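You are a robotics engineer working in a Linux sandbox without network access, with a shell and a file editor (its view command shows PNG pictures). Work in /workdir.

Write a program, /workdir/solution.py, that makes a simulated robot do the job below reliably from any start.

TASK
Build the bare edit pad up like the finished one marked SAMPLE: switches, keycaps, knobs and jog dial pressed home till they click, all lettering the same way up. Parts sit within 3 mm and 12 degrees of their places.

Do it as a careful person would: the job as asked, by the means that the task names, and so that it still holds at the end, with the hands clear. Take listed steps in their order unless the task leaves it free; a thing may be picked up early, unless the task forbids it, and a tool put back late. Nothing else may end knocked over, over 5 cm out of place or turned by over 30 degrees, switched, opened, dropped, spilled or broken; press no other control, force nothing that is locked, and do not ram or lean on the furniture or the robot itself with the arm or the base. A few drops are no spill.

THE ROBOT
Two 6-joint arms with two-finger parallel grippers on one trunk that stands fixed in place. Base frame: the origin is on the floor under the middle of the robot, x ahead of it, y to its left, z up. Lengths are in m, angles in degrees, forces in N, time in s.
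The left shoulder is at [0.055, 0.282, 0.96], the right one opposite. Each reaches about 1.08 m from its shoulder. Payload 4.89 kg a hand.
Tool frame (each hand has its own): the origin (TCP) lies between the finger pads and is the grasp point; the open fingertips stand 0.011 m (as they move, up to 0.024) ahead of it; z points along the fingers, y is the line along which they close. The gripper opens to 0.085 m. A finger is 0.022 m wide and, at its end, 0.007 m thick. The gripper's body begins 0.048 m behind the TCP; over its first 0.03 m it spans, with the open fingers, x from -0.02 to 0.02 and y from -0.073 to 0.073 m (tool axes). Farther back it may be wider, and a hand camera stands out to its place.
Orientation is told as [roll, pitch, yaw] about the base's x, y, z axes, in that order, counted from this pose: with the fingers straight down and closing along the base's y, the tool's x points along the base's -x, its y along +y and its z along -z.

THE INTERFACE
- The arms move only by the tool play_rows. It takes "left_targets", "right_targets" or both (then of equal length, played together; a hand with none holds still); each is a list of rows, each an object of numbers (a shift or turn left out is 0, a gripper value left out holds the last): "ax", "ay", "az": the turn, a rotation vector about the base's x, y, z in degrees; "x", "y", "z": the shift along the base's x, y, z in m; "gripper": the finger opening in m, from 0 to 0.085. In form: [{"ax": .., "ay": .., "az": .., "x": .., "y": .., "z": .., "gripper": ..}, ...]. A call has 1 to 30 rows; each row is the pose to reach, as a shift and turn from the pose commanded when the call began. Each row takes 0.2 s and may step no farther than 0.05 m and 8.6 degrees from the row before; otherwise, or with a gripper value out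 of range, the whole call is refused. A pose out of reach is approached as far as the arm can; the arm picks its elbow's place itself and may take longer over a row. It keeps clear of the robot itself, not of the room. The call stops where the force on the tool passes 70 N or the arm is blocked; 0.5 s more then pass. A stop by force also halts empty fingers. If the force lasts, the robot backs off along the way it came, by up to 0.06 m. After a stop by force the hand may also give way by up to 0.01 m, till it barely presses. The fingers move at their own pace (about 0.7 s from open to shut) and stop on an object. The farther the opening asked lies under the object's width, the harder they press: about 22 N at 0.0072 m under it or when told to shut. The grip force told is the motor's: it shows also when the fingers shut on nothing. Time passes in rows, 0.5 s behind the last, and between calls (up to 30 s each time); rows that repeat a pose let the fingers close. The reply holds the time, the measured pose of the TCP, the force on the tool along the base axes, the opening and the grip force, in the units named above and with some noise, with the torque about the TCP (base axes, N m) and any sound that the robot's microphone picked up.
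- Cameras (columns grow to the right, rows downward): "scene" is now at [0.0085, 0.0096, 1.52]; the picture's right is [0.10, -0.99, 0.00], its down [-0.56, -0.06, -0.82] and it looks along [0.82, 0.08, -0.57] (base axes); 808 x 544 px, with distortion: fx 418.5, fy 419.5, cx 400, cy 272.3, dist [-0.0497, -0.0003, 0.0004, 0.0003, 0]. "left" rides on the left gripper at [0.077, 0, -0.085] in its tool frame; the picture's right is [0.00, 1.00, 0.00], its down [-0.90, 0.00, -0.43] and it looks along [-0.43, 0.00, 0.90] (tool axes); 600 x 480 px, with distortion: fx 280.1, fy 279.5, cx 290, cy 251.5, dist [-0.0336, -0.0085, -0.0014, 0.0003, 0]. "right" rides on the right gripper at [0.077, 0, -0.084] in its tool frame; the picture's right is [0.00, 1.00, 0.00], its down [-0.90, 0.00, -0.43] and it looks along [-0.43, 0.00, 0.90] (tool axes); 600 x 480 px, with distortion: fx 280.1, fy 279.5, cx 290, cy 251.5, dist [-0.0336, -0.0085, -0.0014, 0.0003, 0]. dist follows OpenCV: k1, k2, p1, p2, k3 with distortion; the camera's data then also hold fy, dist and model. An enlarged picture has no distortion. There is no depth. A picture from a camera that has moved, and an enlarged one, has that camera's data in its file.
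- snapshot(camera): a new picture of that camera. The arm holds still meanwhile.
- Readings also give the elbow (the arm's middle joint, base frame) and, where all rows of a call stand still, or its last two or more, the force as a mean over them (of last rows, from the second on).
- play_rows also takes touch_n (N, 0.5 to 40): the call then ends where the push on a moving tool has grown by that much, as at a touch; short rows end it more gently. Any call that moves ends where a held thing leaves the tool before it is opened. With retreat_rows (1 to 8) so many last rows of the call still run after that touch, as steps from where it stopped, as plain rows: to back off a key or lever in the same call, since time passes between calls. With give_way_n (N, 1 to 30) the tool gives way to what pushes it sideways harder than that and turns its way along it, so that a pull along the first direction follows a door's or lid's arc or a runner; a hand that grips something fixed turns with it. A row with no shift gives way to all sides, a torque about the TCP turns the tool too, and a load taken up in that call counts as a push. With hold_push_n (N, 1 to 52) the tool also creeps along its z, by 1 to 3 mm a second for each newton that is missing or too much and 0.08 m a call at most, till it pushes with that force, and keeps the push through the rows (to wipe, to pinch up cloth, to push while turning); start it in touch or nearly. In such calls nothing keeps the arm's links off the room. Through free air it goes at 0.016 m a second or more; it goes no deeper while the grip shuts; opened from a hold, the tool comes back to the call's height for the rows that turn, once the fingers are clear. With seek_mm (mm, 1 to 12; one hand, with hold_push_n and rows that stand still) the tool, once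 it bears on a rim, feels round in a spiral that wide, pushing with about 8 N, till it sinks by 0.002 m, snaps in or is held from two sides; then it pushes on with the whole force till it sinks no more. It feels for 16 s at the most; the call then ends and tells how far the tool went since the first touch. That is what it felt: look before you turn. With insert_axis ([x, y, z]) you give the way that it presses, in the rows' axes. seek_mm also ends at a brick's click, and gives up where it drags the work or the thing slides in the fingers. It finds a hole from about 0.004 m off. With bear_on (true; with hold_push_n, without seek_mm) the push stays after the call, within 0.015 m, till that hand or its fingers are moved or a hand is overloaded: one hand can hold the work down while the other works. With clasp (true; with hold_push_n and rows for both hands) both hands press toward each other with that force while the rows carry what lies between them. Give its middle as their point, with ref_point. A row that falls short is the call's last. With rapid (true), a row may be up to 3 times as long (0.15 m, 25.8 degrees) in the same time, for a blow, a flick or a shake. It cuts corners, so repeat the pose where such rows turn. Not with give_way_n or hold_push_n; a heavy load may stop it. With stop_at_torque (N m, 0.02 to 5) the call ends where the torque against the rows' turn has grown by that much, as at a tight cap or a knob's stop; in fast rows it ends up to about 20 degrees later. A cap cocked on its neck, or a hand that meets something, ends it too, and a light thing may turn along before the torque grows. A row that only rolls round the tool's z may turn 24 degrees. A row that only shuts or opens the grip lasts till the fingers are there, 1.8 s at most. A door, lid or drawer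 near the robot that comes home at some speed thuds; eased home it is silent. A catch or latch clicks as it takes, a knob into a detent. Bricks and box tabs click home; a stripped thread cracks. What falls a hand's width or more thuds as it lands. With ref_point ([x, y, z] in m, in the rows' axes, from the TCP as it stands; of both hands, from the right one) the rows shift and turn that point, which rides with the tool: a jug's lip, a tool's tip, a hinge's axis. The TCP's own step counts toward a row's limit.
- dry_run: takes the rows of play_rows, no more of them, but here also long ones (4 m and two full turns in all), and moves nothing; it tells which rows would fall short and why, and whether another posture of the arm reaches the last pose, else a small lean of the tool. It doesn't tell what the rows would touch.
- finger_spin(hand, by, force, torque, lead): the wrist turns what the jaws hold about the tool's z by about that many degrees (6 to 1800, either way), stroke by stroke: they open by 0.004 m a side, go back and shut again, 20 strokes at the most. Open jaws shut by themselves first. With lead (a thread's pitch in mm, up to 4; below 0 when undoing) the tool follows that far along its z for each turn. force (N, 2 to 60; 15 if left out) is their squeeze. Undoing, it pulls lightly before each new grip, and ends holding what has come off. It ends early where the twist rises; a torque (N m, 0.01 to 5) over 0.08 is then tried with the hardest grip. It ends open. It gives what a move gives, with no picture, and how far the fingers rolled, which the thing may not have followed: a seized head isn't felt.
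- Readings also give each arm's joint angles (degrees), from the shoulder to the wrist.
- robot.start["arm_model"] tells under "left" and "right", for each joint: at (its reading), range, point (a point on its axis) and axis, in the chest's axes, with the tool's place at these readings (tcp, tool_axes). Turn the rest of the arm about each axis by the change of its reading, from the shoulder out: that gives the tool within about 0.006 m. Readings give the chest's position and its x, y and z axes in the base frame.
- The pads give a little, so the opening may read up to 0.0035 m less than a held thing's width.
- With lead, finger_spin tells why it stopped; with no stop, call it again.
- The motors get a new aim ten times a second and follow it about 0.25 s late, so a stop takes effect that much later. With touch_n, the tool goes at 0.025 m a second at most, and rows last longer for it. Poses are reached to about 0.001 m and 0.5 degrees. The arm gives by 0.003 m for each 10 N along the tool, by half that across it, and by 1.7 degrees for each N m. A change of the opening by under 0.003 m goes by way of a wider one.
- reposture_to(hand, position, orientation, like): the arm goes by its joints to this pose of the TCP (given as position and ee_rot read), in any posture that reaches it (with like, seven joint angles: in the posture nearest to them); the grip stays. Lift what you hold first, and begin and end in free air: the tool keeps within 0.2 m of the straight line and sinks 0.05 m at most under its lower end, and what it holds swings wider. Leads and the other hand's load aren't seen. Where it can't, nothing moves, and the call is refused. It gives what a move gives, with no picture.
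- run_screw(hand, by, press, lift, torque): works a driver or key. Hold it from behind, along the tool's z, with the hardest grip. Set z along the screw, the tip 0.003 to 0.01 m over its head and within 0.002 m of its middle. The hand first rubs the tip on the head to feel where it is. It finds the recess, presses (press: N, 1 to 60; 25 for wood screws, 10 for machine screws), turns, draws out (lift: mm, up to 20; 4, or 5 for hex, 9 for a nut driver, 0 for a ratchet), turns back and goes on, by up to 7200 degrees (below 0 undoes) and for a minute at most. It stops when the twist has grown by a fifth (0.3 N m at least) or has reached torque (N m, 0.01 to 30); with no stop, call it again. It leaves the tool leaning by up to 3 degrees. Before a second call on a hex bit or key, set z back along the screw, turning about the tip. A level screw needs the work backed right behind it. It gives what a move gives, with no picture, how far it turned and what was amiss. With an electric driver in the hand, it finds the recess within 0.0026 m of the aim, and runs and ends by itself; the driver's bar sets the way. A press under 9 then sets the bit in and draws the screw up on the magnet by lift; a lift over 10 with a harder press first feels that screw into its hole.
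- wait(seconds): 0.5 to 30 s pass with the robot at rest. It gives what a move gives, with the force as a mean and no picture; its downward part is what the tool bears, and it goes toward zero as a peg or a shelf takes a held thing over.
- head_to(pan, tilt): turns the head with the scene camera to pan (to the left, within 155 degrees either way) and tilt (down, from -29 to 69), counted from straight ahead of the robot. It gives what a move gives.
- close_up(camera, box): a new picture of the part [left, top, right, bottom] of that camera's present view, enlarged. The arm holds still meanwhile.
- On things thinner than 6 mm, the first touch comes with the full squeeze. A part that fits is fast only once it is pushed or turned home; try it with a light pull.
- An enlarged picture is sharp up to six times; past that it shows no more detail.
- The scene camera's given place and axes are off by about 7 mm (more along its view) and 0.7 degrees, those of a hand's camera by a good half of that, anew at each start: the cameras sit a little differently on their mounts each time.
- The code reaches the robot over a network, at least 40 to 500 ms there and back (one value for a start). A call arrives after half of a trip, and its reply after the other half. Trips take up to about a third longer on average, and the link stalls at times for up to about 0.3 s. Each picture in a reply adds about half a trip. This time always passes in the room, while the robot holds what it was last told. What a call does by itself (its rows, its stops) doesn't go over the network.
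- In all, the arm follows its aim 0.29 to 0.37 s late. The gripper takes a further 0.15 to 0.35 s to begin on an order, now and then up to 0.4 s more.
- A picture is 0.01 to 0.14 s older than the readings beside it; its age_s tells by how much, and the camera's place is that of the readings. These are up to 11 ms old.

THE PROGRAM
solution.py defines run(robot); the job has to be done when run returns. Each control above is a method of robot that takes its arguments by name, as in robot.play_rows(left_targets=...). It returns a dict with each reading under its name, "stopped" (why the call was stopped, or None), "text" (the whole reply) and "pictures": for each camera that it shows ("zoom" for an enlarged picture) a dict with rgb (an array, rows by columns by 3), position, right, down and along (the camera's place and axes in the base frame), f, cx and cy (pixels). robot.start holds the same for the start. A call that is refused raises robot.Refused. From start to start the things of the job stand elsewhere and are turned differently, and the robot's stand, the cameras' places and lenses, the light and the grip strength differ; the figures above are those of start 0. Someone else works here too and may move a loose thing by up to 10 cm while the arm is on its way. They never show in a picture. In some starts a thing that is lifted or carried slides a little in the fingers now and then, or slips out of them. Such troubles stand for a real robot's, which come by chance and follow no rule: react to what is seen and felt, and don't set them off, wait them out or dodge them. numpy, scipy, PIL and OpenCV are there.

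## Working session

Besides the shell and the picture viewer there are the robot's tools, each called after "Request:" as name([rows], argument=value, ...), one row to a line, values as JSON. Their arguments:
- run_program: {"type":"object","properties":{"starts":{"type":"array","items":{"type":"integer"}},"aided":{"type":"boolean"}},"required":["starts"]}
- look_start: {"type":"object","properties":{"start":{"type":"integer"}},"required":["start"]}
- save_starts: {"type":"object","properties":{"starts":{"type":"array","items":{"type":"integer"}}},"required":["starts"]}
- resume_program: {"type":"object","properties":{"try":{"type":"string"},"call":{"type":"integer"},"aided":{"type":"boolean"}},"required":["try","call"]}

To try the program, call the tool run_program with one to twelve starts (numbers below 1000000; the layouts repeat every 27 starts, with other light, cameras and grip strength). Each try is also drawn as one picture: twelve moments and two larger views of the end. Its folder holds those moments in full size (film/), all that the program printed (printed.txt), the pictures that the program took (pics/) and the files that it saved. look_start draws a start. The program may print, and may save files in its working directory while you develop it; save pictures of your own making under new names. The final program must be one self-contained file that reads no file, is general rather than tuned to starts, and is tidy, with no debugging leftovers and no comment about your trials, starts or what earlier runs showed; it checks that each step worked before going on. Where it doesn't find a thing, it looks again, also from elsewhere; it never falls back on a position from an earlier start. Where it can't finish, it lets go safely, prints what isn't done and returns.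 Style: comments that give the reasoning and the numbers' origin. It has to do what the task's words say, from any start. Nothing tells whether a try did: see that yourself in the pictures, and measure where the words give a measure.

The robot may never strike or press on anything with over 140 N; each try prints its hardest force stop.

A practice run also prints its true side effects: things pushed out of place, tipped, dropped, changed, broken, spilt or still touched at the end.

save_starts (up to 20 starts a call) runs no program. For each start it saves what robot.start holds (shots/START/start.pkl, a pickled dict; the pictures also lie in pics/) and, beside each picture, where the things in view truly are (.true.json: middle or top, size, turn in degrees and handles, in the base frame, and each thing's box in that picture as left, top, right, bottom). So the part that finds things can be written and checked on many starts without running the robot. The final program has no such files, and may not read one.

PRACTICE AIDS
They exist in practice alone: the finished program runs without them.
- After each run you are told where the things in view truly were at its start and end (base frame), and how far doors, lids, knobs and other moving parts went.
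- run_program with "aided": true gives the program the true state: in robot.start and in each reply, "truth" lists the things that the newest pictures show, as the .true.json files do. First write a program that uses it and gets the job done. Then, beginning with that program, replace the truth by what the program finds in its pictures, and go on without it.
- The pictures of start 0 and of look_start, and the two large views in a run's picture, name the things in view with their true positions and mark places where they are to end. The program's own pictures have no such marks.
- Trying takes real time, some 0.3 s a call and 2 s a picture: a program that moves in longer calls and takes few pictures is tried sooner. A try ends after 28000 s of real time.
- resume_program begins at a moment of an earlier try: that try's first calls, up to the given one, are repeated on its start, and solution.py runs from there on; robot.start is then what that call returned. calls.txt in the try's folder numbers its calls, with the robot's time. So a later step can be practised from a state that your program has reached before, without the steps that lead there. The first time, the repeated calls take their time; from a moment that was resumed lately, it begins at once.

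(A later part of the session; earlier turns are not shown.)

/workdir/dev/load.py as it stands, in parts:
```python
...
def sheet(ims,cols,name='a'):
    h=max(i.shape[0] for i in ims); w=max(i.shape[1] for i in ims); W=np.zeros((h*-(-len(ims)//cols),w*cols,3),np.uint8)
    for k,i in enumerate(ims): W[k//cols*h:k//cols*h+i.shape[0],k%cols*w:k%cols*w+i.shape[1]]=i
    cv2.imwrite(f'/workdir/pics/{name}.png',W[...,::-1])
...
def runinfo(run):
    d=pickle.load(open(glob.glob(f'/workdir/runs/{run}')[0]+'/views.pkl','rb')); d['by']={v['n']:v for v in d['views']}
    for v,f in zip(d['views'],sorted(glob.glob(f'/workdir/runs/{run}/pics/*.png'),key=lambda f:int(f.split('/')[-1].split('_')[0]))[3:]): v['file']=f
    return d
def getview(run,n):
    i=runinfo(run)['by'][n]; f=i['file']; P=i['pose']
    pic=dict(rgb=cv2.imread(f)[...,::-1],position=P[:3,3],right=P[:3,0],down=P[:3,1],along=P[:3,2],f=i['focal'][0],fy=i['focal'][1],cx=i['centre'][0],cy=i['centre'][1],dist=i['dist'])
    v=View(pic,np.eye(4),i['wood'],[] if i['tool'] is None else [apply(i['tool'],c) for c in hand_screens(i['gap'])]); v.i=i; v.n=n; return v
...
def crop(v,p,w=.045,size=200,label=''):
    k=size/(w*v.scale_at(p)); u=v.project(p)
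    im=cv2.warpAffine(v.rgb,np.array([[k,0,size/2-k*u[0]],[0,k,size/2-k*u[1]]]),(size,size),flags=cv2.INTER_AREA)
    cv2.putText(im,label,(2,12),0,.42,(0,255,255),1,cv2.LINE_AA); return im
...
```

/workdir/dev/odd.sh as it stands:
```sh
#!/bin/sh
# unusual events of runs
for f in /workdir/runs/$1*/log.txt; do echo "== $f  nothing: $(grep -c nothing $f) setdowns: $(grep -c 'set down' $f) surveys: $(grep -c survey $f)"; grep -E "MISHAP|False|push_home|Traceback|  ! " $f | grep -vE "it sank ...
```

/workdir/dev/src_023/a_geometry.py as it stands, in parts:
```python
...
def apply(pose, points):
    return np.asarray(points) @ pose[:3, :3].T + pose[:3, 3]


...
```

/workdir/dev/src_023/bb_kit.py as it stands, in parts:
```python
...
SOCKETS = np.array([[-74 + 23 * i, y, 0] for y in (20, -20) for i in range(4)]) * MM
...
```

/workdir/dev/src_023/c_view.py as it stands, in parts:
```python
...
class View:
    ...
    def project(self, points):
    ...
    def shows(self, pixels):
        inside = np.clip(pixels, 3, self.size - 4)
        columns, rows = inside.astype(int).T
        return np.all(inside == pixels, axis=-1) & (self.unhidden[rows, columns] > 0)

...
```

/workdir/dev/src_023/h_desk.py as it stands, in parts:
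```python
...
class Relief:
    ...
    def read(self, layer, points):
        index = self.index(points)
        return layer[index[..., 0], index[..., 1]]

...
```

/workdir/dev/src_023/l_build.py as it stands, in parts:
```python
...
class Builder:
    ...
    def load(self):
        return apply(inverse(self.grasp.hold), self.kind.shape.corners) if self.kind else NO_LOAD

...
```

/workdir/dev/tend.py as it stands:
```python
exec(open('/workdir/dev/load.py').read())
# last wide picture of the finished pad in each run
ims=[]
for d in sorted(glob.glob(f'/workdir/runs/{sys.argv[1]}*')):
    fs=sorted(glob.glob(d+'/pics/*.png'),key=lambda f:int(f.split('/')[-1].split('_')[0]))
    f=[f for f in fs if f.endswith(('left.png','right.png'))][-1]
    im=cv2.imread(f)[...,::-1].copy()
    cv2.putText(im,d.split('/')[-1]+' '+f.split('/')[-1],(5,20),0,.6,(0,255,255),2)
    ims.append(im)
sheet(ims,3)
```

Request:
run_program(starts=[133,134,135,136,137,138,139,140,141,142,143,144])

```text
start 133: the program ran to its end; ended at 1304 s after 877 calls; force stops 0; side effects: none; picture: runs/023_start133/film.png
truly, at the start (base frame, m): bare edit pad middle [0.814, 0.095, 0.798], turned -177.0 degrees; key switch middle [0.902, 0.323, 0.787], turned -168.0 degrees; rec keycap middle [0.798, -0.062, 0.786], turned -89.0 degrees; key switch middle [0.852, 0.402, 0.787], turned -127.0 degrees; play keycap middle [0.817, -0.006, 0.786], turned 163.0 degrees; key switch middle [0.721, 0.32, 0.787], turned 43.0 degrees; stop keycap middle [0.778, -0.22, 0.786], turned -77.0 degrees; key switch middle [0.744, -0.126, 0.787], turned 27.0 degrees; loop keycap middle [0.819, -0.11, 0.786], turned -73.0 degrees; key switch middle [0.721, 0.229, 0.787], turned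 63.0 degrees; undo keycap middle [0.716, -0.024, 0.786], turned 179.0 degrees; key switch middle [0.878, 0.181, 0.787], turned 126.0 degrees; mark keycap middle [0.933, -0.355, 0.786], turned -16.0 degrees; key switch middle [0.759, -0.007, 0.787], turned -84.0 degrees; solo keycap middle [0.93, 0.01, 0.786], turned 171.0 degrees; key switch middle [0.863, -0.009, 0.787], turned 52.0 degrees
truly, at the end (base frame, m): bare edit pad middle [0.814, 0.095, 0.798], turned -177.0 degrees; rec keycap middle [0.887, 0.119, 0.817], turned -177.0 degrees; key switch middle [0.864, 0.117, 0.807], turned -177.0 degrees; play keycap middle [0.864, 0.117, 0.817], turned -177.0 degrees; key switch middle [0.843, 0.076, 0.807], turned 93.0 degrees; stop keycap middle [0.841, 0.116, 0.817], turned -177.0 degrees; loop keycap middle [0.818, 0.115, 0.817], turned -177.0 degrees; key switch middle [0.818, 0.115, 0.807], turned 3.0 degrees; undo keycap middle [0.889, 0.079, 0.817], turned -177.0 degrees; key switch middle [0.889, 0.079, 0.807], turned 93.0 degrees; mark keycap middle [0.866, 0.078, 0.817], turned -177.0 degrees; key switch middle [0.82, 0.075, 0.807], turned -87.0 degrees; solo keycap middle [0.843, 0.076, 0.817], turned -178.0 degrees; key switch middle [0.866, 0.078, 0.807], turned 93.0 degrees; save keycap middle [0.82, 0.075, 0.817], turned -177.0 degrees; small pad knob middle [0.779, 0.064, 0.814], turned 120.0 degrees
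The pad is built up.

start 134: the program ran to its end; ended at 1142 s after 877 calls; force stops 0; side effects: none; picture: runs/023_start134/film.png
truly, at the start (base frame, m): bare edit pad middle [0.895, 0.1, 0.798], turned -90.0 degrees; key switch middle [0.994, 0.171, 0.787], turned -119.0 degrees; rec keycap middle [0.896, -0.029, 0.786], turned -117.0 degrees; key switch middle [0.804, 0.203, 0.787], turned 34.0 degrees; play keycap middle [0.832, -0.046, 0.786], turned -69.0 degrees; key switch middle [0.802, 0.163, 0.787], turned 151.0 degrees; stop keycap middle [0.798, 0.03, 0.786], turned 67.0 degrees; key switch middle [0.982, 0.061, 0.787], turned -171.0 degrees; loop keycap middle [0.805, 0.08, 0.786], turned -128.0 degrees; key switch middle [0.784, 0.493, 0.787], turned -44.0 degrees; undo keycap middle [0.83, -0.182, 0.786], turned 168.0 degrees; key switch middle [0.784, 0.407, 0.787], turned 50.0 degrees; mark keycap middle [0.825, -0.278, 0.786], turned 134.0 degrees; key switch middle [0.869, 0.471, 0.787], turned 109.0 degrees; solo keycap middle [0.811, -0.091, 0.786], turned -168.0 degrees; key switch middle [0.896, 0.408, 0.787], turned 93.0 degrees
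truly, at the end (base frame, m): bare edit pad middle [0.894, 0.1, 0.798], turned -90.0 degrees; key switch middle [0.914, 0.128, 0.807], turned 179.0 degrees; rec keycap middle [0.874, 0.174, 0.817], turned -90.0 degrees; key switch middle [0.914, 0.105, 0.807], turned 90.0 degrees; play keycap middle [0.874, 0.151, 0.817], turned -91.0 degrees; key switch middle [0.914, 0.174, 0.807], turned 179.0 degrees; stop keycap middle [0.874, 0.128, 0.817], turned -91.0 degrees; key switch middle [0.914, 0.151, 0.807], turned 90.0 degrees; loop keycap middle [0.874, 0.105, 0.817], turned -90.0 degrees; key switch middle [0.874, 0.128, 0.807], turned 0.0 degrees; undo keycap middle [0.914, 0.174, 0.817], turned -90.0 degrees; key switch middle [0.874, 0.105, 0.807], turned 89.0 degrees; mark keycap middle [0.914, 0.151, 0.817], turned -90.0 degrees; key switch middle [0.874, 0.174, 0.807], turned 89.0 degrees; solo keycap middle [0.914, 0.128, 0.817], turned -91.0 degrees; key switch middle [0.874, 0.151, 0.807], turned -1.0 degrees
The pad is built up.

start 135: the program ran to its end; ended at 940 s after 709 calls; force stops 0; side effects: none; picture: runs/023_start135/film.png
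truly, at the start (base frame, m): bare edit pad middle [0.795, 0.15, 0.798], turned -90.0 degrees; key switch middle [0.829, 0.489, 0.787], turned -5.0 degrees; rec keycap middle [0.679, 0.133, 0.786], turned 155.0 degrees; key switch middle [0.835, 0.379, 0.787], turned 89.0 degrees; play keycap middle [0.693, -0.094, 0.786], turned 108.0 degrees; key switch middle [0.699, 0.108, 0.787], turned 127.0 degrees; stop keycap middle [0.762, -0.159, 0.786], turned 39.0 degrees; key switch middle [0.684, 0.231, 0.787], turned -164.0 degrees; loop keycap middle [0.706, -0.017, 0.786], turned -3.0 degrees; key switch middle [0.865, 0.505, 0.787], turned -91.0 degrees; undo keycap middle [0.897, 0.077, 0.786], turned -148.0 degrees; key switch middle [0.834, 0.44, 0.787], turned -120.0 degrees; mark keycap middle [0.882, 0.121, 0.786], turned -71.0 degrees; key switch middle [0.698, 0.038, 0.787], turned -173.0 degrees; solo keycap middle [0.669, -0.046, 0.786], turned 162.0 degrees; key switch middle [0.68, 0.176, 0.787], turned 45.0 degrees
truly, at the end (base frame, m): bare edit pad middle [0.795, 0.15, 0.798], turned -90.0 degrees; key switch middle [0.775, 0.201, 0.807], turned -90.0 degrees; rec keycap middle [0.775, 0.224, 0.817], turned -90.0 degrees; play keycap middle [0.775, 0.201, 0.817], turned -90.0 degrees; stop keycap middle [0.775, 0.178, 0.817], turned -90.0 degrees; key switch middle [0.815, 0.224, 0.807], turned 180.0 degrees; loop keycap middle [0.775, 0.155, 0.817], turned -90.0 degrees; undo keycap middle [0.815, 0.224, 0.817], turned -90.0 degrees; key switch middle [0.775, 0.224, 0.807], turned 180.0 degrees; mark keycap middle [0.815, 0.201, 0.817], turned -90.0 degrees; solo keycap middle [0.815, 0.178, 0.817], turned -90.0 degrees; key switch middle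 [0.815, 0.201, 0.807], turned 0.0 degrees; save keycap middle [0.815, 0.155, 0.817], turned -90.0 degrees; small pad knob middle [0.824, 0.076, 0.814], turned -106.0 degrees; small pad knob middle [0.824, 0.114, 0.814], turned 58.0 degrees; jog dial middle [0.778, 0.095, 0.814], turned -104.0 degrees
The pad is built up.

start 136: the program ran to its end; ended at 1846 s after 1272 calls; force stops 0; side effects: none; picture: runs/023_start136/film.png
truly, at the start (base frame, m): bare edit pad middle [0.795, 0.1, 0.798], turned -90.0 degrees; key switch middle [0.71, 0.091, 0.787], turned -81.0 degrees; rec keycap middle [0.688, 0.199, 0.786], turned -14.0 degrees; key switch middle [0.715, 0.143, 0.787], turned 170.0 degrees; play keycap middle [0.717, -0.074, 0.786], turned -14.0 degrees; key switch middle [0.692, 0.259, 0.787], turned 11.0 degrees; stop keycap middle [0.771, -0.058, 0.786], turned 27.0 degrees; key switch middle [0.678, 0.391, 0.787], turned 29.0 degrees; loop keycap middle [0.69, -0.03, 0.786], turned -77.0 degrees; key switch middle [0.661, 0.097, 0.787], turned -129.0 degrees; undo keycap middle [0.751, -0.247, 0.786], turned 97.0 degrees; key switch middle [0.874, 0.17, 0.787], turned -152.0 degrees; mark keycap middle [0.716, 0.011, 0.786], turned 123.0 degrees; key switch middle [0.865, 0.351, 0.787], turned 93.0 degrees; solo keycap middle [0.693, 0.048, 0.786], turned -91.0 degrees; key switch middle [0.746, 0.469, 0.787], turned -166.0 degrees
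truly, at the end (base frame, m): bare edit pad middle [0.809, 0.071, 0.798], turned -89.0 degrees; rec keycap middle [0.788, 0.145, 0.817], turned -89.0 degrees; play keycap middle [0.788, 0.122, 0.817], turned -88.0 degrees; key switch middle [0.789, 0.076, 0.807], turned 93.0 degrees; stop keycap middle [0.789, 0.099, 0.817], turned -89.0 degrees; loop keycap middle [0.789, 0.076, 0.817], turned -88.0 degrees; key switch middle [0.788, 0.122, 0.807], turned -179.0 degrees; undo keycap middle [0.828, 0.146, 0.817], turned -89.0 degrees; key switch middle [0.789, 0.099, 0.807], turned 1.0 degrees; mark keycap middle [0.828, 0.123, 0.817], turned -89.0 degrees; key switch middle [0.788, 0.145, 0.807], turned 92.0 degrees; solo keycap middle [0.829, 0.1, 0.817], turned -89.0 degrees; key switch middle [0.829, 0.077, 0.807], turned 92.0 degrees; save keycap middle [0.829, 0.077, 0.817], turned -89.0 degrees; small pad knob middle [0.839, 0.036, 0.814], turned -94.0 degrees; small pad knob middle [0.84, -0.002, 0.814], turned 132.0 degrees
The pad is built up.

start 137: the program ran to its end; ended at 1114 s after 787 calls; force stops 0; side effects: none; picture: runs/023_start137/film.png
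truly, at the start (base frame, m): bare edit pad middle [0.795, 0.0, 0.798], turned -90.0 degrees; key switch middle [0.756, 0.119, 0.788], turned 13.0 degrees; rec keycap middle [0.746, -0.157, 0.786], turned -84.0 degrees; key switch middle [0.685, 0.066, 0.787], turned -51.0 degrees; play keycap middle [0.792, -0.429, 0.786], turned 119.0 degrees; key switch middle [0.679, 0.113, 0.787], turned 7.0 degrees; stop keycap middle [0.69, -0.31, 0.786], turned 156.0 degrees; key switch middle [0.67, 0.257, 0.787], turned -91.0 degrees; loop keycap middle [0.695, -0.149, 0.786], turned -147.0 degrees; key switch middle [0.878, -0.018, 0.787], turned -56.0 degrees; undo keycap middle [0.741, -0.341, 0.786], turned 57.0 degrees; key switch middle [0.881, 0.366, 0.787], turned -37.0 degrees; mark keycap middle [0.706, -0.075, 0.786], turned 120.0 degrees; key switch middle [0.884, 0.226, 0.787], turned 43.0 degrees; solo keycap middle [0.719, -0.2, 0.786], turned -77.0 degrees; key switch middle [0.825, 0.283, 0.787], turned -3.0 degrees
truly, at the end (base frame, m): bare edit pad middle [0.794, 0.0, 0.798], turned -90.0 degrees; key switch middle [0.774, 0.005, 0.807], turned 179.0 degrees; rec keycap middle [0.774, 0.074, 0.817], turned -90.0 degrees; key switch middle [0.814, 0.074, 0.807], turned -90.0 degrees; play keycap middle [0.774, 0.051, 0.817], turned -91.0 degrees; key switch middle [0.814, 0.051, 0.807], turned 90.0 degrees; stop keycap middle [0.774, 0.028, 0.817], turned -90.0 degrees; key switch middle [0.814, 0.005, 0.807], turned 180.0 degrees; loop keycap middle [0.774, 0.005, 0.817], turned -90.0 degrees; key switch middle [0.774, 0.028, 0.807], turned 0.0 degrees; undo keycap middle [0.814, 0.074, 0.817], turned -90.0 degrees; key switch middle [0.774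, 0.051, 0.807], turned -90.0 degrees; mark keycap middle [0.814, 0.051, 0.817], turned -91.0 degrees; key switch middle [0.814, 0.028, 0.807], turned 90.0 degrees; solo keycap middle [0.814, 0.028, 0.817], turned -91.0 degrees; key switch middle [0.774, 0.074, 0.807], turned 0.0 degrees
The pad is built up.

start 138: the program ran to its end; ended at 1165 s after 862 calls; force stops 0; side effects: none; picture: runs/023_start138/film.png
truly, at the start (base frame, m): bare edit pad middle [0.895, 0.2, 0.798], turned -90.0 degrees; key switch middle [0.786, 0.513, 0.787], turned -167.0 degrees; rec keycap middle [0.984, 0.224, 0.786], turned 61.0 degrees; key switch middle [0.976, 0.522, 0.787], turned -121.0 degrees; play keycap middle [0.829, 0.015, 0.786], turned 125.0 degrees; key switch middle [0.778, 0.151, 0.787], turned 29.0 degrees; stop keycap middle [0.838, -0.074, 0.786], turned -148.0 degrees; key switch middle [0.939, 0.373, 0.787], turned -118.0 degrees; loop keycap middle [0.78, 0.014, 0.786], turned -36.0 degrees; key switch middle [0.906, 0.323, 0.787], turned -165.0 degrees; undo keycap middle [0.769, -0.027, 0.786], turned 78.0 degrees; key switch middle [0.926, 0.414, 0.787], turned 180.0 degrees; mark keycap middle [0.887, -0.167, 0.786], turned 50.0 degrees; key switch middle [0.773, 0.437, 0.787], turned 36.0 degrees; solo keycap middle [0.816, 0.153, 0.786], turned -158.0 degrees; key switch middle [0.974, 0.338, 0.787], turned 176.0 degrees
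truly, at the end (base frame, m): bare edit pad middle [0.894, 0.2, 0.798], turned -90.0 degrees; rec keycap middle [0.874, 0.274, 0.817], turned -90.0 degrees; play keycap middle [0.874, 0.251, 0.817], turned -89.0 degrees; stop keycap middle [0.874, 0.228, 0.817], turned -90.0 degrees; loop keycap middle [0.874, 0.205, 0.817], turned -90.0 degrees; undo keycap middle [0.914, 0.274, 0.817], turned -90.0 degrees; mark keycap middle [0.914, 0.251, 0.817], turned -90.0 degrees; key switch middle [0.874, 0.274, 0.807], turned 0.0 degrees; solo keycap middle [0.914, 0.228, 0.817], turned -90.0 degrees; key switch middle [0.914, 0.274, 0.807], turned -180.0 degrees; save keycap middle [0.914, 0.205, 0.817], turned -90.0 degrees; small pad knob middle [0.923, 0.164, 0.814], turned -169.0 degrees; small pad knob middle [0.924, 0.126, 0.814], turned -1.0 degrees; jog dial middle [0.877, 0.145, 0.814], turned 69.0 degrees; b two piano key middle [0.637, -0.542, 0.67], turned to -0.0 degrees (shut 0.0, open 3.0); c three piano key middle [0.638, -0.561, 0.67], turned to -0.0 degrees (shut 0.0, open 3.0)
truly, parts that move: b two piano key turns from 0 (shut) to 3 (open) degrees: -0 at the start, -0 to -0 on the way, -0 at the end; c three piano key turns from 0 (shut) to 3 (open) degrees: -0 at the start, -0 to -0 on the way, -0 at the end
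The pad is built up.

start 139: the program ran to its end; ended at 1219 s after 890 calls; force stops 0; side effects: none; picture: runs/023_start139/film.png
truly, at the start (base frame, m): bare edit pad middle [0.845, 0.05, 0.798], turned -90.0 degrees; key switch middle [0.763, 0.01, 0.787], turned 78.0 degrees; rec keycap middle [0.935, 0.018, 0.786], turned 0.0 degrees; key switch middle [0.928, 0.127, 0.787], turned 33.0 degrees; play keycap middle [0.925, -0.027, 0.786], turned -137.0 degrees; key switch middle [0.718, 0.065, 0.787], turned 32.0 degrees; stop keycap middle [0.796, -0.27, 0.786], turned 174.0 degrees; key switch middle [0.937, 0.418, 0.787], turned -150.0 degrees; loop keycap middle [0.924, 0.181, 0.786], turned 33.0 degrees; key switch middle [0.769, 0.147, 0.787], turned 138.0 degrees; undo keycap middle [0.936, -0.371, 0.786], turned -16.0 degrees; key switch middle [0.828, 0.398, 0.787], turned 88.0 degrees; mark keycap middle [0.766, 0.068, 0.786], turned 133.0 degrees; key switch middle [0.892, 0.247, 0.787], turned -105.0 degrees; solo keycap middle [0.738, 0.119, 0.786], turned 75.0 degrees; key switch middle [0.769, -0.065, 0.787], turned 168.0 degrees
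truly, at the end (base frame, m): bare edit pad middle [0.845, 0.05, 0.798], turned -90.0 degrees; rec keycap middle [0.825, 0.124, 0.817], turned -90.0 degrees; key switch middle [0.825, 0.078, 0.807], turned 90.0 degrees; play keycap middle [0.825, 0.101, 0.817], turned -90.0 degrees; key switch middle [0.825, 0.055, 0.807], turned 0.0 degrees; stop keycap middle [0.825, 0.078, 0.817], turned -90.0 degrees; key switch middle [0.825, 0.124, 0.807], turned -179.0 degrees; loop keycap middle [0.825, 0.055, 0.817], turned -90.0 degrees; undo keycap middle [0.865, 0.124, 0.817], turned -90.0 degrees; key switch middle [0.865, 0.055, 0.807], turned 0.0 degrees; mark keycap middle [0.865, 0.101, 0.817], turned -90.0 degrees; key switch middle [0.865, 0.078, 0.807], turned -179.0 degrees; solo keycap middle [0.865, 0.078, 0.817], turned -90.0 degrees; key switch middle [0.825, 0.101, 0.807], turned 91.0 degrees; save keycap middle [0.865, 0.055, 0.817], turned -90.0 degrees; small pad knob middle [0.874, -0.024, 0.814], turned 117.0 degrees
The pad is built up.

start 140: the program ran to its end; ended at 1092 s after 849 calls; force stops 0; side effects: none; picture: runs/023_start140/film.png
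truly, at the start (base frame, m): bare edit pad middle [0.845, 0.1, 0.798], turned -90.0 degrees; key switch middle [0.76, 0.196, 0.787], turned -84.0 degrees; rec keycap middle [0.807, -0.075, 0.786], turned -166.0 degrees; key switch middle [0.756, 0.062, 0.787], turned -38.0 degrees; play keycap middle [0.79, -0.21, 0.786], turned 146.0 degrees; key switch middle [0.917, 0.297, 0.787], turned 14.0 degrees; stop keycap middle [0.75, 0.019, 0.786], turned -132.0 degrees; key switch middle [0.947, -0.008, 0.787], turned 142.0 degrees; loop keycap middle [0.767, -0.033, 0.786], turned -138.0 degrees; key switch middle [0.842, 0.404, 0.787], turned 63.0 degrees; undo keycap middle [0.743, -0.215, 0.786], turned -173.0 degrees; key switch middle [0.885, 0.294, 0.787], turned 176.0 degrees; mark keycap middle [0.957, 0.118, 0.786], turned 162.0 degrees; key switch middle [0.735, 0.416, 0.787], turned 173.0 degrees; solo keycap middle [0.716, -0.024, 0.786], turned 30.0 degrees; key switch middle [0.905, 0.238, 0.787], turned -19.0 degrees
truly, at the end (base frame, m): bare edit pad middle [0.843, 0.098, 0.798], turned -89.0 degrees; key switch middle [0.862, 0.149, 0.807], turned -89.0 degrees; rec keycap middle [0.822, 0.172, 0.817], turned -89.0 degrees; key switch middle [0.862, 0.172, 0.807], turned 1.0 degrees; play keycap middle [0.822, 0.149, 0.817], turned -89.0 degrees; stop keycap middle [0.822, 0.126, 0.817], turned -89.0 degrees; loop keycap middle [0.823, 0.103, 0.817], turned -89.0 degrees; key switch middle [0.863, 0.103, 0.807], turned 1.0 degrees; undo keycap middle [0.862, 0.172, 0.817], turned -89.0 degrees; mark keycap middle [0.862, 0.149, 0.817], turned -86.0 degrees; solo keycap middle [0.862, 0.126, 0.817], turned -89.0 degrees; key switch middle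 [0.862, 0.126, 0.807], turned -89.0 degrees; save keycap middle [0.863, 0.103, 0.817], turned -89.0 degrees; small pad knob middle [0.872, 0.063, 0.814], turned -120.0 degrees; small pad knob middle [0.873, 0.025, 0.814], turned 20.0 degrees; jog dial middle [0.827, 0.043, 0.814], turned -145.0 degrees
The pad is built up.

start 141: the program ran to its end; ended at 1285 s after 804 calls; force stops 0; side effects: none; picture: runs/023_start141/film.png
truly, at the start (base frame, m): bare edit pad middle [0.795, 0.1, 0.798], turned -90.0 degrees; key switch middle [0.891, 0.414, 0.787], turned -104.0 degrees; rec keycap middle [0.711, -0.073, 0.786], turned 83.0 degrees; key switch middle [0.695, 0.261, 0.787], turned -16.0 degrees; play keycap middle [0.871, -0.01, 0.786], turned -85.0 degrees; key switch middle [0.888, 0.131, 0.787], turned 6.0 degrees; stop keycap middle [0.667, -0.042, 0.786], turned 32.0 degrees; key switch middle [0.676, 0.211, 0.787], turned 179.0 degrees; loop keycap middle [0.694, 0.008, 0.786], turned -7.0 degrees; key switch middle [0.857, 0.23, 0.787], turned -53.0 degrees; undo keycap middle [0.817, 0.235, 0.786], turned -39.0 degrees; key switch middle [0.697, 0.418, 0.787], turned -10.0 degrees; mark keycap middle [0.732, -0.155, 0.786], turned -36.0 degrees; key switch middle [0.755, -0.049, 0.787], turned 76.0 degrees; solo keycap middle [0.669, -0.082, 0.786], turned 87.0 degrees; key switch middle [0.716, 0.195, 0.787], turned 61.0 degrees
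truly, at the end (base frame, m): bare edit pad middle [0.795, 0.1, 0.798], turned -90.0 degrees; key switch middle [0.774, 0.174, 0.807], turned -90.0 degrees; rec keycap middle [0.774, 0.174, 0.817], turned -91.0 degrees; key switch middle [0.774, 0.105, 0.807], turned -91.0 degrees; play keycap middle [0.774, 0.151, 0.817], turned -90.0 degrees; key switch middle [0.814, 0.151, 0.807], turned 90.0 degrees; stop keycap middle [0.774, 0.128, 0.817], turned -90.0 degrees; key switch middle [0.814, 0.174, 0.807], turned 179.0 degrees; loop keycap middle [0.774, 0.105, 0.817], turned -90.0 degrees; key switch middle [0.814, 0.128, 0.807], turned 0.0 degrees; undo keycap middle [0.814, 0.174, 0.817], turned -90.0 degrees; mark keycap middle [0.814, 0.151, 0.817], turned -91.0 degrees; key switch middle [0.814, 0.105, 0.807], turned 0.0 degrees; solo keycap middle [0.814, 0.128, 0.817], turned -90.0 degrees; save keycap middle [0.814, 0.105, 0.817], turned -90.0 degrees; small pad knob middle [0.824, 0.026, 0.814], turned -178.0 degrees
The pad is built up.

start 142: the program ran to its end; ended at 1169 s after 757 calls; force stops 0; side effects: none; picture: runs/023_start142/film.png
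truly, at the start (base frame, m): bare edit pad middle [0.845, 0.1, 0.798], turned -90.0 degrees; key switch middle [0.941, 0.058, 0.787], turned -122.0 degrees; rec keycap middle [0.943, 0.012, 0.786], turned -134.0 degrees; key switch middle [0.87, 0.331, 0.787], turned 31.0 degrees; play keycap middle [0.729, -0.152, 0.786], turned -70.0 degrees; key switch middle [0.929, 0.12, 0.787], turned -176.0 degrees; stop keycap middle [0.801, -0.16, 0.786], turned 63.0 degrees; key switch middle [0.73, 0.285, 0.787], turned -13.0 degrees; loop keycap middle [0.748, 0.028, 0.786], turned -117.0 degrees; key switch middle [0.929, 0.166, 0.787], turned 97.0 degrees; undo keycap middle [0.732, 0.099, 0.786], turned -17.0 degrees; key switch middle [0.829, 0.445, 0.787], turned 142.0 degrees; mark keycap middle [0.751, -0.013, 0.786], turned -63.0 degrees; key switch middle [0.761, 0.408, 0.787], turned -140.0 degrees; solo keycap middle [0.791, -0.055, 0.786], turned 9.0 degrees; key switch middle [0.764, 0.183, 0.787], turned 27.0 degrees
truly, at the end (base frame, m): bare edit pad middle [0.844, 0.1, 0.798], turned -90.0 degrees; key switch middle [0.864, 0.151, 0.807], turned 180.0 degrees; rec keycap middle [0.824, 0.174, 0.817], turned -91.0 degrees; play keycap middle [0.824, 0.151, 0.817], turned -90.0 degrees; stop keycap middle [0.824, 0.128, 0.817], turned -90.0 degrees; key switch middle [0.824, 0.105, 0.807], turned -90.0 degrees; loop keycap middle [0.824, 0.105, 0.817], turned -90.0 degrees; key switch middle [0.864, 0.105, 0.807], turned 180.0 degrees; undo keycap middle [0.864, 0.174, 0.817], turned -90.0 degrees; key switch middle [0.824, 0.174, 0.807], turned 90.0 degrees; mark keycap middle [0.864, 0.151, 0.817], turned -90.0 degrees; key switch middle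 [0.864, 0.128, 0.807], turned 180.0 degrees; solo keycap middle [0.864, 0.128, 0.817], turned -90.0 degrees; key switch middle [0.864, 0.174, 0.807], turned 0.0 degrees; save keycap middle [0.864, 0.105, 0.817], turned -90.0 degrees; small pad knob middle [0.874, 0.064, 0.814], turned 95.0 degrees
The pad is built up.

start 143: the program ran to its end; ended at 1341 s after 801 calls; force stops 0; side effects: none; picture: runs/023_start143/film.png
truly, at the start (base frame, m): bare edit pad middle [0.845, 0.15, 0.798], turned -90.0 degrees; key switch middle [0.905, 0.469, 0.787], turned 12.0 degrees; rec keycap middle [0.743, 0.136, 0.786], turned -165.0 degrees; key switch middle [0.801, -0.002, 0.787], turned 177.0 degrees; play keycap middle [0.78, -0.078, 0.786], turned -161.0 degrees; key switch middle [0.937, 0.084, 0.787], turned 42.0 degrees; stop keycap middle [0.769, -0.208, 0.786], turned -74.0 degrees; key switch middle [0.893, 0.362, 0.787], turned 119.0 degrees; loop keycap middle [0.764, -0.003, 0.786], turned 159.0 degrees; key switch middle [0.935, 0.264, 0.787], turned -117.0 degrees; undo keycap middle [0.737, -0.052, 0.786], turned 7.0 degrees; mark keycap middle [0.767, 0.212, 0.786], turned 11.0 degrees; key switch middle [0.923, 0.409, 0.787], turned -50.0 degrees; solo keycap middle [0.759, 0.081, 0.786], turned 11.0 degrees; key switch middle [0.751, 0.452, 0.787], turned 131.0 degrees; save keycap middle [0.722, 0.055, 0.786], turned 12.0 degrees
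truly, at the end (base frame, m): bare edit pad middle [0.845, 0.15, 0.798], turned -90.0 degrees; rec keycap middle [0.824, 0.224, 0.817], turned -91.0 degrees; key switch middle [0.824, 0.224, 0.807], turned 179.0 degrees; play keycap middle [0.825, 0.201, 0.817], turned -91.0 degrees; key switch middle [0.865, 0.201, 0.807], turned -1.0 degrees; stop keycap middle [0.825, 0.178, 0.817], turned -91.0 degrees; key switch middle [0.864, 0.224, 0.807], turned 89.0 degrees; loop keycap middle [0.825, 0.155, 0.817], turned -91.0 degrees; undo keycap middle [0.864, 0.224, 0.817], turned -91.0 degrees; mark keycap middle [0.865, 0.201, 0.817], turned -91.0 degrees; key switch middle [0.865, 0.178, 0.807], turned -1.0 degrees; solo keycap middle [0.865, 0.178, 0.817], turned -90.0 degrees; save keycap middle [0.865, 0.155, 0.817], turned -91.0 degrees; small pad knob middle [0.874, 0.114, 0.814], turned 102.0 degrees; small pad knob middle [0.874, 0.076, 0.814], turned -57.0 degrees; jog dial middle [0.828, 0.095, 0.814], turned -162.0 degrees
The pad is built up.

start 144: the program ran to its end; ended at 1088 s after 856 calls; force stops 0; side effects: none; picture: runs/023_start144/film.png
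truly, at the start (base frame, m): bare edit pad middle [0.795, 0.05, 0.798], turned -90.0 degrees; key switch middle [0.694, 0.048, 0.787], turned 133.0 degrees; rec keycap middle [0.889, -0.015, 0.786], turned -40.0 degrees; key switch middle [0.888, 0.283, 0.787], turned -90.0 degrees; play keycap middle [0.704, -0.203, 0.786], turned 37.0 degrees; key switch middle [0.852, 0.346, 0.787], turned -137.0 degrees; stop keycap middle [0.773, -0.231, 0.786], turned -74.0 degrees; key switch middle [0.688, -0.039, 0.787], turned -66.0 degrees; loop keycap middle [0.688, 0.105, 0.786], turned 101.0 degrees; key switch middle [0.698, 0.148, 0.787], turned 174.0 degrees; undo keycap middle [0.755, -0.306, 0.786], turned 15.0 degrees; key switch middle [0.709, 0.398, 0.787], turned -124.0 degrees; mark keycap middle [0.76, -0.188, 0.786], turned 6.0 degrees; key switch middle [0.85, 0.278, 0.787], turned -13.0 degrees; solo keycap middle [0.693, -0.11, 0.786], turned -124.0 degrees; key switch middle [0.757, -0.084, 0.787], turned 41.0 degrees
truly, at the end (base frame, m): bare edit pad middle [0.794, 0.05, 0.798], turned -90.0 degrees; key switch middle [0.814, 0.124, 0.807], turned 179.0 degrees; rec keycap middle [0.774, 0.124, 0.817], turned -90.0 degrees; play keycap middle [0.774, 0.101, 0.817], turned -90.0 degrees; stop keycap middle [0.774, 0.078, 0.817], turned -91.0 degrees; key switch middle [0.814, 0.101, 0.807], turned -91.0 degrees; loop keycap middle [0.774, 0.055, 0.817], turned -90.0 degrees; undo keycap middle [0.814, 0.124, 0.817], turned -90.0 degrees; key switch middle [0.774, 0.055, 0.807], turned 179.0 degrees; mark keycap middle [0.814, 0.101, 0.817], turned -90.0 degrees; key switch middle [0.814, 0.055, 0.807], turned -90.0 degrees; solo keycap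 middle [0.814, 0.078, 0.817], turned -91.0 degrees; key switch middle [0.814, 0.078, 0.807], turned -1.0 degrees; save keycap middle [0.814, 0.055, 0.817], turned -91.0 degrees; small pad knob middle [0.824, -0.024, 0.814], turned -85.0 degrees; small pad knob middle [0.824, 0.014, 0.814], turned -149.0 degrees
The pad is built up.
```

```bash
cd /workdir; dev/odd.sh 023 110; export OMP_NUM_THREADS=1; sed -i 's/    ims.append(im)/    ims.append(cv2.resize(im,None,fx=.75,fy=.75,interpolation=cv2.INTER_AREA))/; s/sheet(ims,3)/sheet(ims,4)/' dev/tend.py; python dev/tend.py 023
```

```text
== /workdir/runs/023_start133/log.txt  nothing: 6 setdowns: 3 surveys: 2
 363   529 MISHAP the hand was stopped on its way down
 378   554 MISHAP the hand was stopped on its way down
== /workdir/runs/023_start134/log.txt  nothing: 6 setdowns: 6 surveys: 2
== /workdir/runs/023_start135/log.txt  nothing: 6 setdowns: 1 surveys: 2
 473   626 MISHAP it has slid in the fingers
== /workdir/runs/023_start136/log.txt  nothing: 24 setdowns: 11 surveys: 3
 294   424 MISHAP the hand was stopped on its way down
 328   478    ! play_rows stopped in row 9 (left hand): the held thing left the tool; the comman []
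 328   478 MISHAP the arm didn't arrive: stopped in row 9 (left hand): the held thing left the tool; the comma
 371   537 MISHAP the hand was stopped on its way down
 399   579 MISHAP the hand was stopped on its way down
 428   622 MISHAP the hand was stopped on its way down
 457   665 MISHAP the hand was stopped on its way down
 491   712 MISHAP the hand was stopped on its way down
 519   753 MISHAP the hand was stopped on its way down
 550   796 MISHAP the hand was stopped on its way down
 555   804 SEAT 6 switch False
 596   864   press switch False end [1.8 1.8 4.5] ): it sank and bears again, or is held from two
 597   866 MISHAP it doesn't catch in its seat
1100  1587 MISHAP the hand was stopped on its way down
1264  1832   push_home knob True
== /workdir/runs/023_start137/log.txt  nothing: 7 setdowns: 1 surveys: 2
== /workdir/runs/023_start138/log.txt  nothing: 7 setdowns: 4 surveys: 2
 162   217 MISHAP it is no longer where it was
== /workdir/runs/023_start139/log.txt  nothing: 6 setdowns: 6 surveys: 2
 282   383 MISHAP it is no longer where it was
 514   706   push_home purple keycap True
== /workdir/runs/023_start140/log.txt  nothing: 8 setdowns: 3 surveys: 2
 417   537 MISHAP it is no longer where it was
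 453   602   press orange keycap False end [-2.1 -2.   1.2] 
 461   611     pad 461 False 0.29 moved [0. 0. 0.] 0.00 cpu 0.8
 466   628   push_home orange keycap True
== /workdir/runs/023_start141/log.txt  nothing: 8 setdowns: 1 surveys: 2
  64   109 MISHAP it is no longer where it was
 311   504 MISHAP the hand was stopped on its way down
 419   675   home orange keycap False 419 q 0.97 [-0.2 -0.4  0. ] yaw 178.3 tilt 0.0
 436   704   push_home orange keycap True
== /workdir/runs/023_start142/log.txt  nothing: 5 setdowns: 3 surveys: 2
== /workdir/runs/023_start143/log.txt  nothing: 8 setdowns: 2 surveys: 2
== /workdir/runs/023_start144/log.txt  nothing: 8 setdowns: 4 surveys: 2
```

View /workdir/pics/a.png

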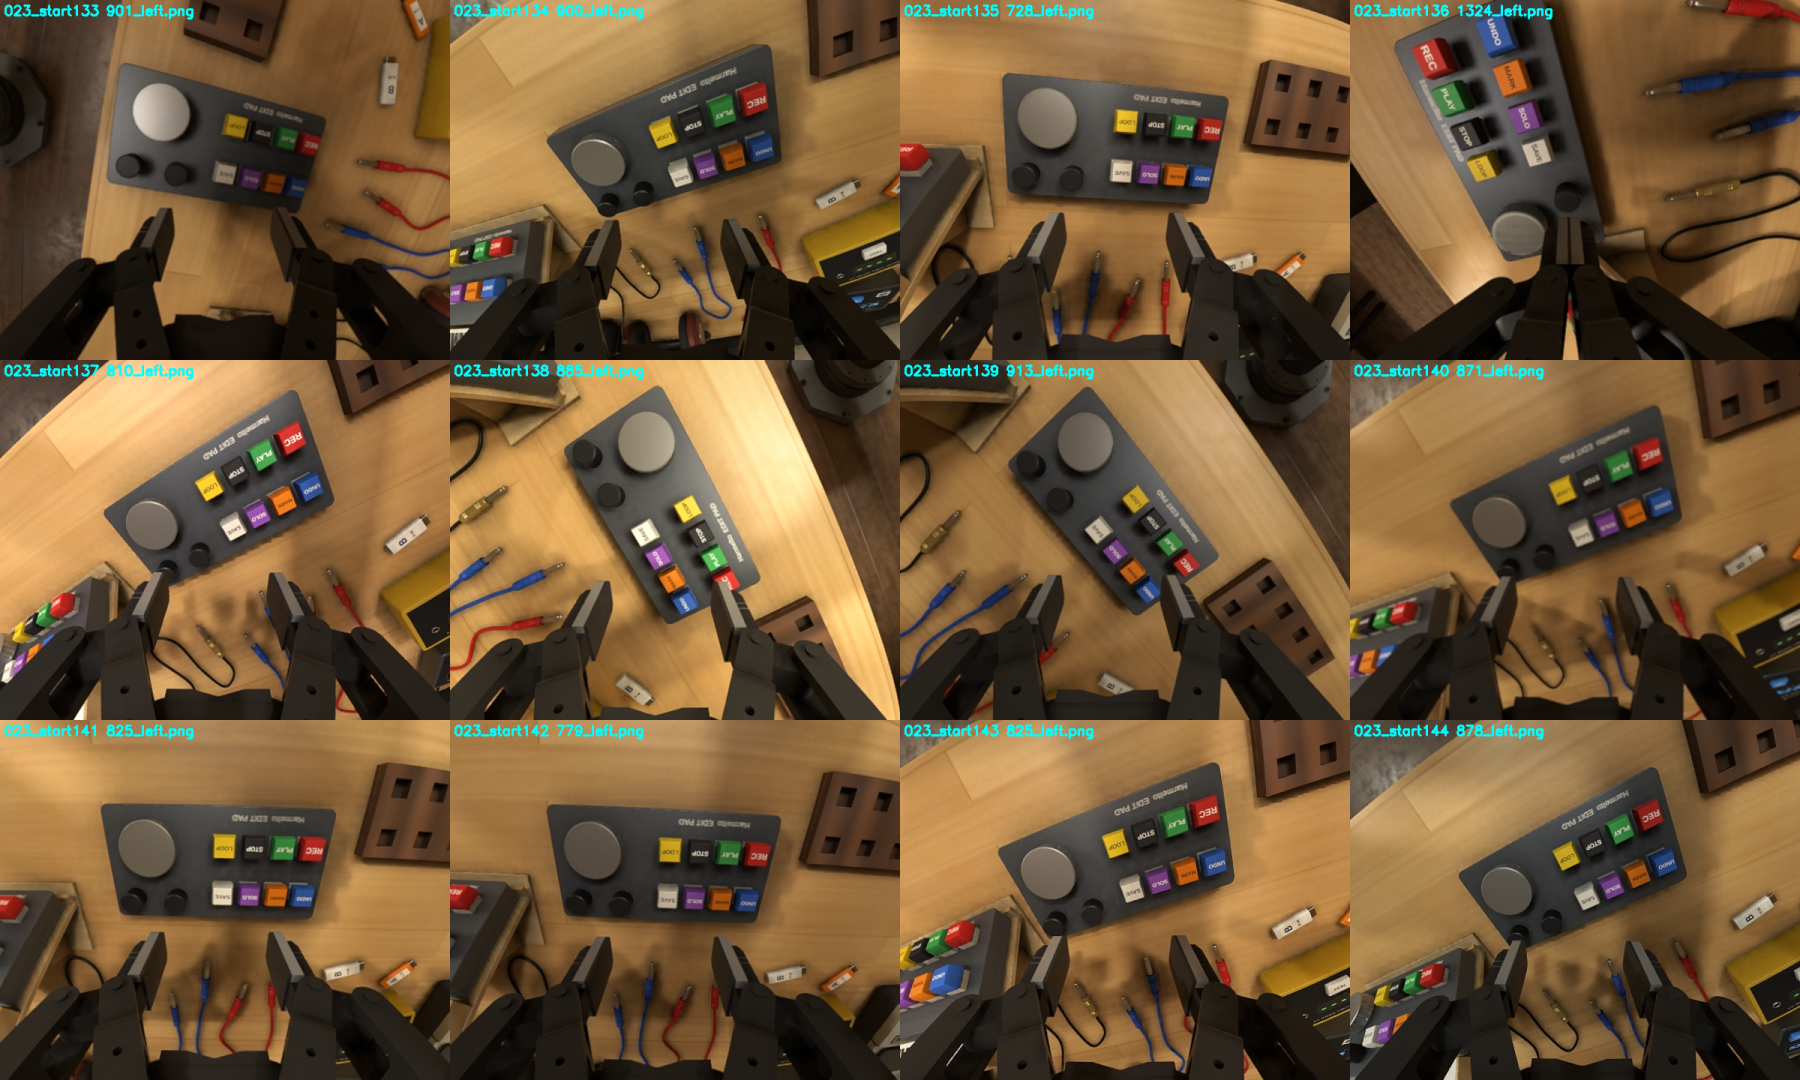

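```bash
cd /workdir && cat dev/ev.sh; dev/ev.sh 023_start136 270 680 'MISHAP|grasp|press|SEAT|pad|set down|held' 150 | head -90
```

```text
#!/bin/sh
# events of one run between two call numbers
awk -v a=${2:-0} -v b=${3:-99999} '$1>=a && $1<=b' /workdir/runs/$1/log.txt | grep -E "${4:-MISHAP|False|push_home|Traceback|FORCED|DRAG|DESK|survey}" | grep -v "didn't arrive: left" | sed 's/ cpu [0-9.]*//; s/  */ /g' | cut -c1-${5:-130}
 270 386 SEAT 5 switch True
 286 408 grasp switch left cost 0.1 seat slant 0 lean 0 tip [-2. 0. 6.4] stretch 0.745 roll 36 clash 4.0
 294 424 MISHAP the hand was stopped on its way down
 303 432 grasp switch left DRAG [ 7.5 13. 0. ] slant 5 lean 5 tip [-5.2 8.5 15.7] stretch 0.762 roll -22 clash 0.3
 319 458 grasp switch left cost 0.3 seat slant 3 lean 3 tip [-0. -2. 7.] stretch 0.741 roll -55 clash 0.4
 328 478 ! play_rows stopped in row 9 (left hand): the held thing left the tool; the comman []
 328 478 MISHAP the arm didn't arrive: stopped in row 9 (left hand): the held thing left the tool; the commanded pose is now the measured one
 359 513 grasp switch left cost 0.1 seat slant 0 lean 0 tip [-2. 0. 6.4] stretch 0.545 roll 14 clash 0.2
 370 534 pad 370 True 0.72 moved [-0.4 0.2 0. ] 0.16
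 371 537 MISHAP the hand was stopped on its way down
 376 545 set down [711.2 119. 787.1]
 388 557 grasp switch left cost 0.0 seat slant 0 lean 0 tip [0. 0. 6.4] stretch 0.612 roll 15 clash 0.0
 398 576 pad 398 True 0.76 moved [-0.3 -0.5 0. ] -0.23
 399 579 MISHAP the hand was stopped on its way down
 404 587 set down [711.5 117.5 788.2]
 416 598 grasp switch left cost 0.0 seat slant 0 lean 0 tip [0. 0. 6.4] stretch 0.613 roll 15 clash 0.0
 427 619 pad 427 True 0.75 moved [-0.2 -0.2 0. ] 0.02
 428 622 MISHAP the hand was stopped on its way down
 433 630 set down [711.2 117.2 787.1]
 445 641 grasp switch left cost 0.0 seat slant 0 lean 0 tip [0. 0. 6.4] stretch 0.613 roll 15 clash 0.0
 456 661 pad 456 True 0.75 moved [-0.1 0. 0. ] -0.01
 457 665 MISHAP the hand was stopped on its way down
 462 672 set down [711.3 117.8 787.3]
 474 683 grasp switch left cost 0.0 seat slant 0 lean 0 tip [0. 0. 6.4] stretch 0.612 roll 15 clash 0.0
 490 709 pad 490 True 0.74 moved [-0.1 -0. 0. ] 0.02
 491 712 MISHAP the hand was stopped on its way down
 496 720 set down [710.8 117.2 787.1]
 508 730 grasp switch left cost 0.0 seat slant 0 lean 0 tip [0. 0. 6.4] stretch 0.612 roll 15 clash 0.0
 518 750 pad 518 True 0.74 moved [ 0.2 -0.1 0. ] -0.03
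 519 753 MISHAP the hand was stopped on its way down
 524 761 set down [709.1 117.7 787.1]
 536 771 grasp switch left cost 0.0 seat slant 0 lean 0 tip [0. 0. 6.4] stretch 0.610 roll 16 clash 0.0
 549 793 pad 549 True 0.72 moved [0.3 0.1 0. ] 0.02
 550 796 MISHAP the hand was stopped on its way down
 555 804 set down [712.5 118.6 788. ]
 555 804 SEAT 6 switch False
 571 822 grasp switch left cost 0.0 seat slant 0 lean 0 tip [0. 0. 6.4] stretch 0.613 roll 15 clash 0.0
 585 845 pad 585 True 0.73 moved [-0.1 0.3 0. ] 0.43
 591 852 held switch 591 0.66 0.87 [0.3 0.3 0. ] gap 15.4
 591 852 pad 591 True 0.79 moved [0.3 0.3 0. ] -0.12
 596 864 press switch False end [1.8 1.8 4.5] ): it sank and bears again, or is held from two
 597 866 MISHAP it doesn't catch in its seat
 602 874 set down [712.7 94.1 787.5]
 611 882 pad 611 True 0.73 moved [-0.4 -0.4 0. ] -0.21
 619 901 grasp switch left cost 0.0 seat slant 0 lean 0 tip [0. 0. 6.4] stretch 0.624 roll 15 clash 0.0
 633 921 pad 633 True 0.73 moved [-0.6 0.2 0. ] -0.11
 639 929 held switch 639 0.73 0.73 [0. 0. 0.] gap 15.3
 639 929 pad 639 True 0.72 moved [0.7 0.4 0. ] 0.43
 644 942 ! play_rows stopped in row 10 (left hand): it sank and bears again, or is held fro ['heard: snap']
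 644 942 press switch True end [ 2.1 -2.2 0.2] ): it sank and bears again, or is held from two
 648 946 SEAT 7 switch True
 656 955 grasp blue keycap right cost 3.0 DESK tilt 0 slant 0 lean 0 tip [0. 0. 1.5] stretch 0.606 roll 4 clash 0.0
 671 984 set down [ 710.8 -169.9 785.6]
 679 991 grasp blue keycap left cost 0.0 seat slant 0 lean 0 tip [ 0. -0. 1.5] stretch 0.774 roll -56 clash 0.0
```

```bash
cd /workdir && dev/ev.sh 023_start136 328 416 'id|nothing|survey' 150; dev/ev.sh 023_start136 555 620 'id|nothing|survey|home' 150;  dev/ev.sh 023_start136 1000 1400 'id sw|nothing sw|survey|MISHAP|SEAT|press sw|grasp sw|push_home' 150; grep "  pad " runs/023_start136/log.txt | awk '{s=$0; gsub(/[][]/," ",s); split(s,a," "); if (a[8]^2+a[9]^2>4) print}'; export OMP_NUM_THREADS=1; cat > /tmp/v.py <<'EOF'
exec(open('/workdir/dev/load.py').read())
run='023_start136'; R=runinfo(run); ims=[]
for n in [v['n'] for v in R['views'] if 328<v['n']<=390 or 555<v['n']<612]:
    v=getview(run,n); p=apply(v.i['pad'],SOCKETS[6])
    if v.shows(v.project(p[None])).all(): ims.append(crop(v,p,.09,240,str(n)))
sheet(ims[:24],6)
EOF
python /tmp/v.py
```

```text
 328 478 MISHAP the arm didn't arrive: stopped in row 9 (left hand): the held thing left the tool; the commanded pose is now the measured one
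 335 485 nothing switch [787.8 100.9 804.2]
 339 488 nothing switch [787.9 101.3 877.4]
 347 496 id switch [343, 347] [771.4 -57.5 787.2] -> black keycap q 0.87 [771.5 -57.6 779.8] yaw 26.4 tilt 0.0 0.97 0.07 0.75 0.07
 347 496 nothing switch [771.4 -59. 787.8]
 351 504 nothing switch [744.4 415. 787.8]
 359 513 id switch [355, 359] [690.4 257.5 787.2] -> switch q 0.83 [692.5 258.9 779.8] yaw 11.1 tilt 0.0
 380 548 nothing switch [787.8 100.9 804.2]
 388 557 id switch [384, 388] [711.2 119. 790.2] -> switch q 0.81 [711.1 118.6 779.8] yaw 1.2 tilt 0.0
 408 590 nothing switch [787.3 101. 804.2]
 416 598 id switch [412, 416] [711.5 117.5 787.2] -> switch q 0.80 [711.2 117.3 779.8] yaw 0.7 tilt 0.0
 563 811 id switch [559, 563] [771.4 -57.5 787.2] -> black keycap q 0.91 [771.3 -57.8 779.8] yaw 27.7 tilt 0.0 0.97 0.10 0.75 0.05
 563 811 nothing switch [771.4 -59. 787.8]
 571 822 id switch [567, 571] [714.4 118. 799.2] -> switch q 0.79 [712.2 118.3 779.8] yaw 0.5 tilt 0.0
 610 882 id switch [606, 610] [790.5 74.4 805.2] -> switch q 0.60 [783.1 76.6 810.6] yaw 177.8 tilt 139.0
 619 901 id switch [615, 619] [712.7 94.1 787.2] -> switch q 0.90 [712.9 93.9 779.8] yaw -0.5 tilt 0.0
1015 1471 SEAT 18 jog dial True
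1052 1509 nothing switch [788.7 98.9 804.2]
1060 1518 id switch [1056, 1060] [771.4 -59. 790.2] -> black keycap q 0.91 [771.3 -57.9 779.8] yaw 27.4 tilt 0.0 0.97 0.08 0.77 0.06
1060 1518 nothing switch [771.4 -59. 787.8]
1064 1527 nothing switch [771.4 133. 787.8]
1068 1530 nothing switch [648.4 22. 787.8]
1072 1536 nothing switch [1032.4 46. 787.8]
1076 1540 nothing switch [774.4 163. 787.8]
1085 1547 survey
1093 1568 id switch [1089, 1093] [788.7 100.4 805.2] -> switch q 0.79 [789.4 98.2 813.3] yaw -88.5 tilt 172.2
1094 1568 grasp switch left cost 12.9 DESK tilt 100 slant 25 lean 147 tip [ 2.1 -0. 7.2] stretch 0.655 roll -82 clash 2.9
1100 1587 MISHAP the hand was stopped on its way down
1109 1596 id switch [1105, 1109] [781.7 135.2 829.2] -> switch q 0.32 [788.6 124.1 828.1] yaw 171.0 tilt 83.2
1109 1596 id switch [1105, 1109] [789.2 99.2 813.9] -> switch q 0.79 [789.2 97.5 813.2] yaw -178.5 tilt 167.2
1110 1596 grasp switch left cost 12.7 DESK tilt 100 slant 10 lean 157 tip [-0. -0.6 9. ] stretch 0.673 roll -78 clash 1.9
1134 1644 id switch [1130, 1134] [724.3 -35.3 787.2] -> switch q 0.81 [721.2 -39.9 787.6] yaw 58.7 tilt 90.0
1134 1644 grasp switch left cost 6.7 DESK tilt 22 slant 35 lean 55 tip [-0. 0. 5.2] stretch 0.705 roll 69 clash 0.0
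1156 1683 id switch [1152, 1156] [720.2 15.3 787.2] -> switch q 0.85 [719.6 14.6 779.8] yaw 21.7 tilt 0.0
1156 1683 grasp switch left cost 0.0 seat slant 0 lean 0 tip [0. 0. 6.4] stretch 0.669 roll 43 clash 0.0
1177 1715 press switch True end [-0.2 0.4 0. ] : it sank and bears again, or is held from two 
1181 1719 SEAT 6 switch True
1224 1786 SEAT 14 black keycap True
1264 1832 push_home knob True
  71   104     pad 71 True 0.76 moved [ 12.2 -27.2   0. ] 0.60 cpu 0.4
 695  1020     pad 695 True 0.75 moved [ 2.4 -2.2  0. ] 0.25 cpu 0.9
```

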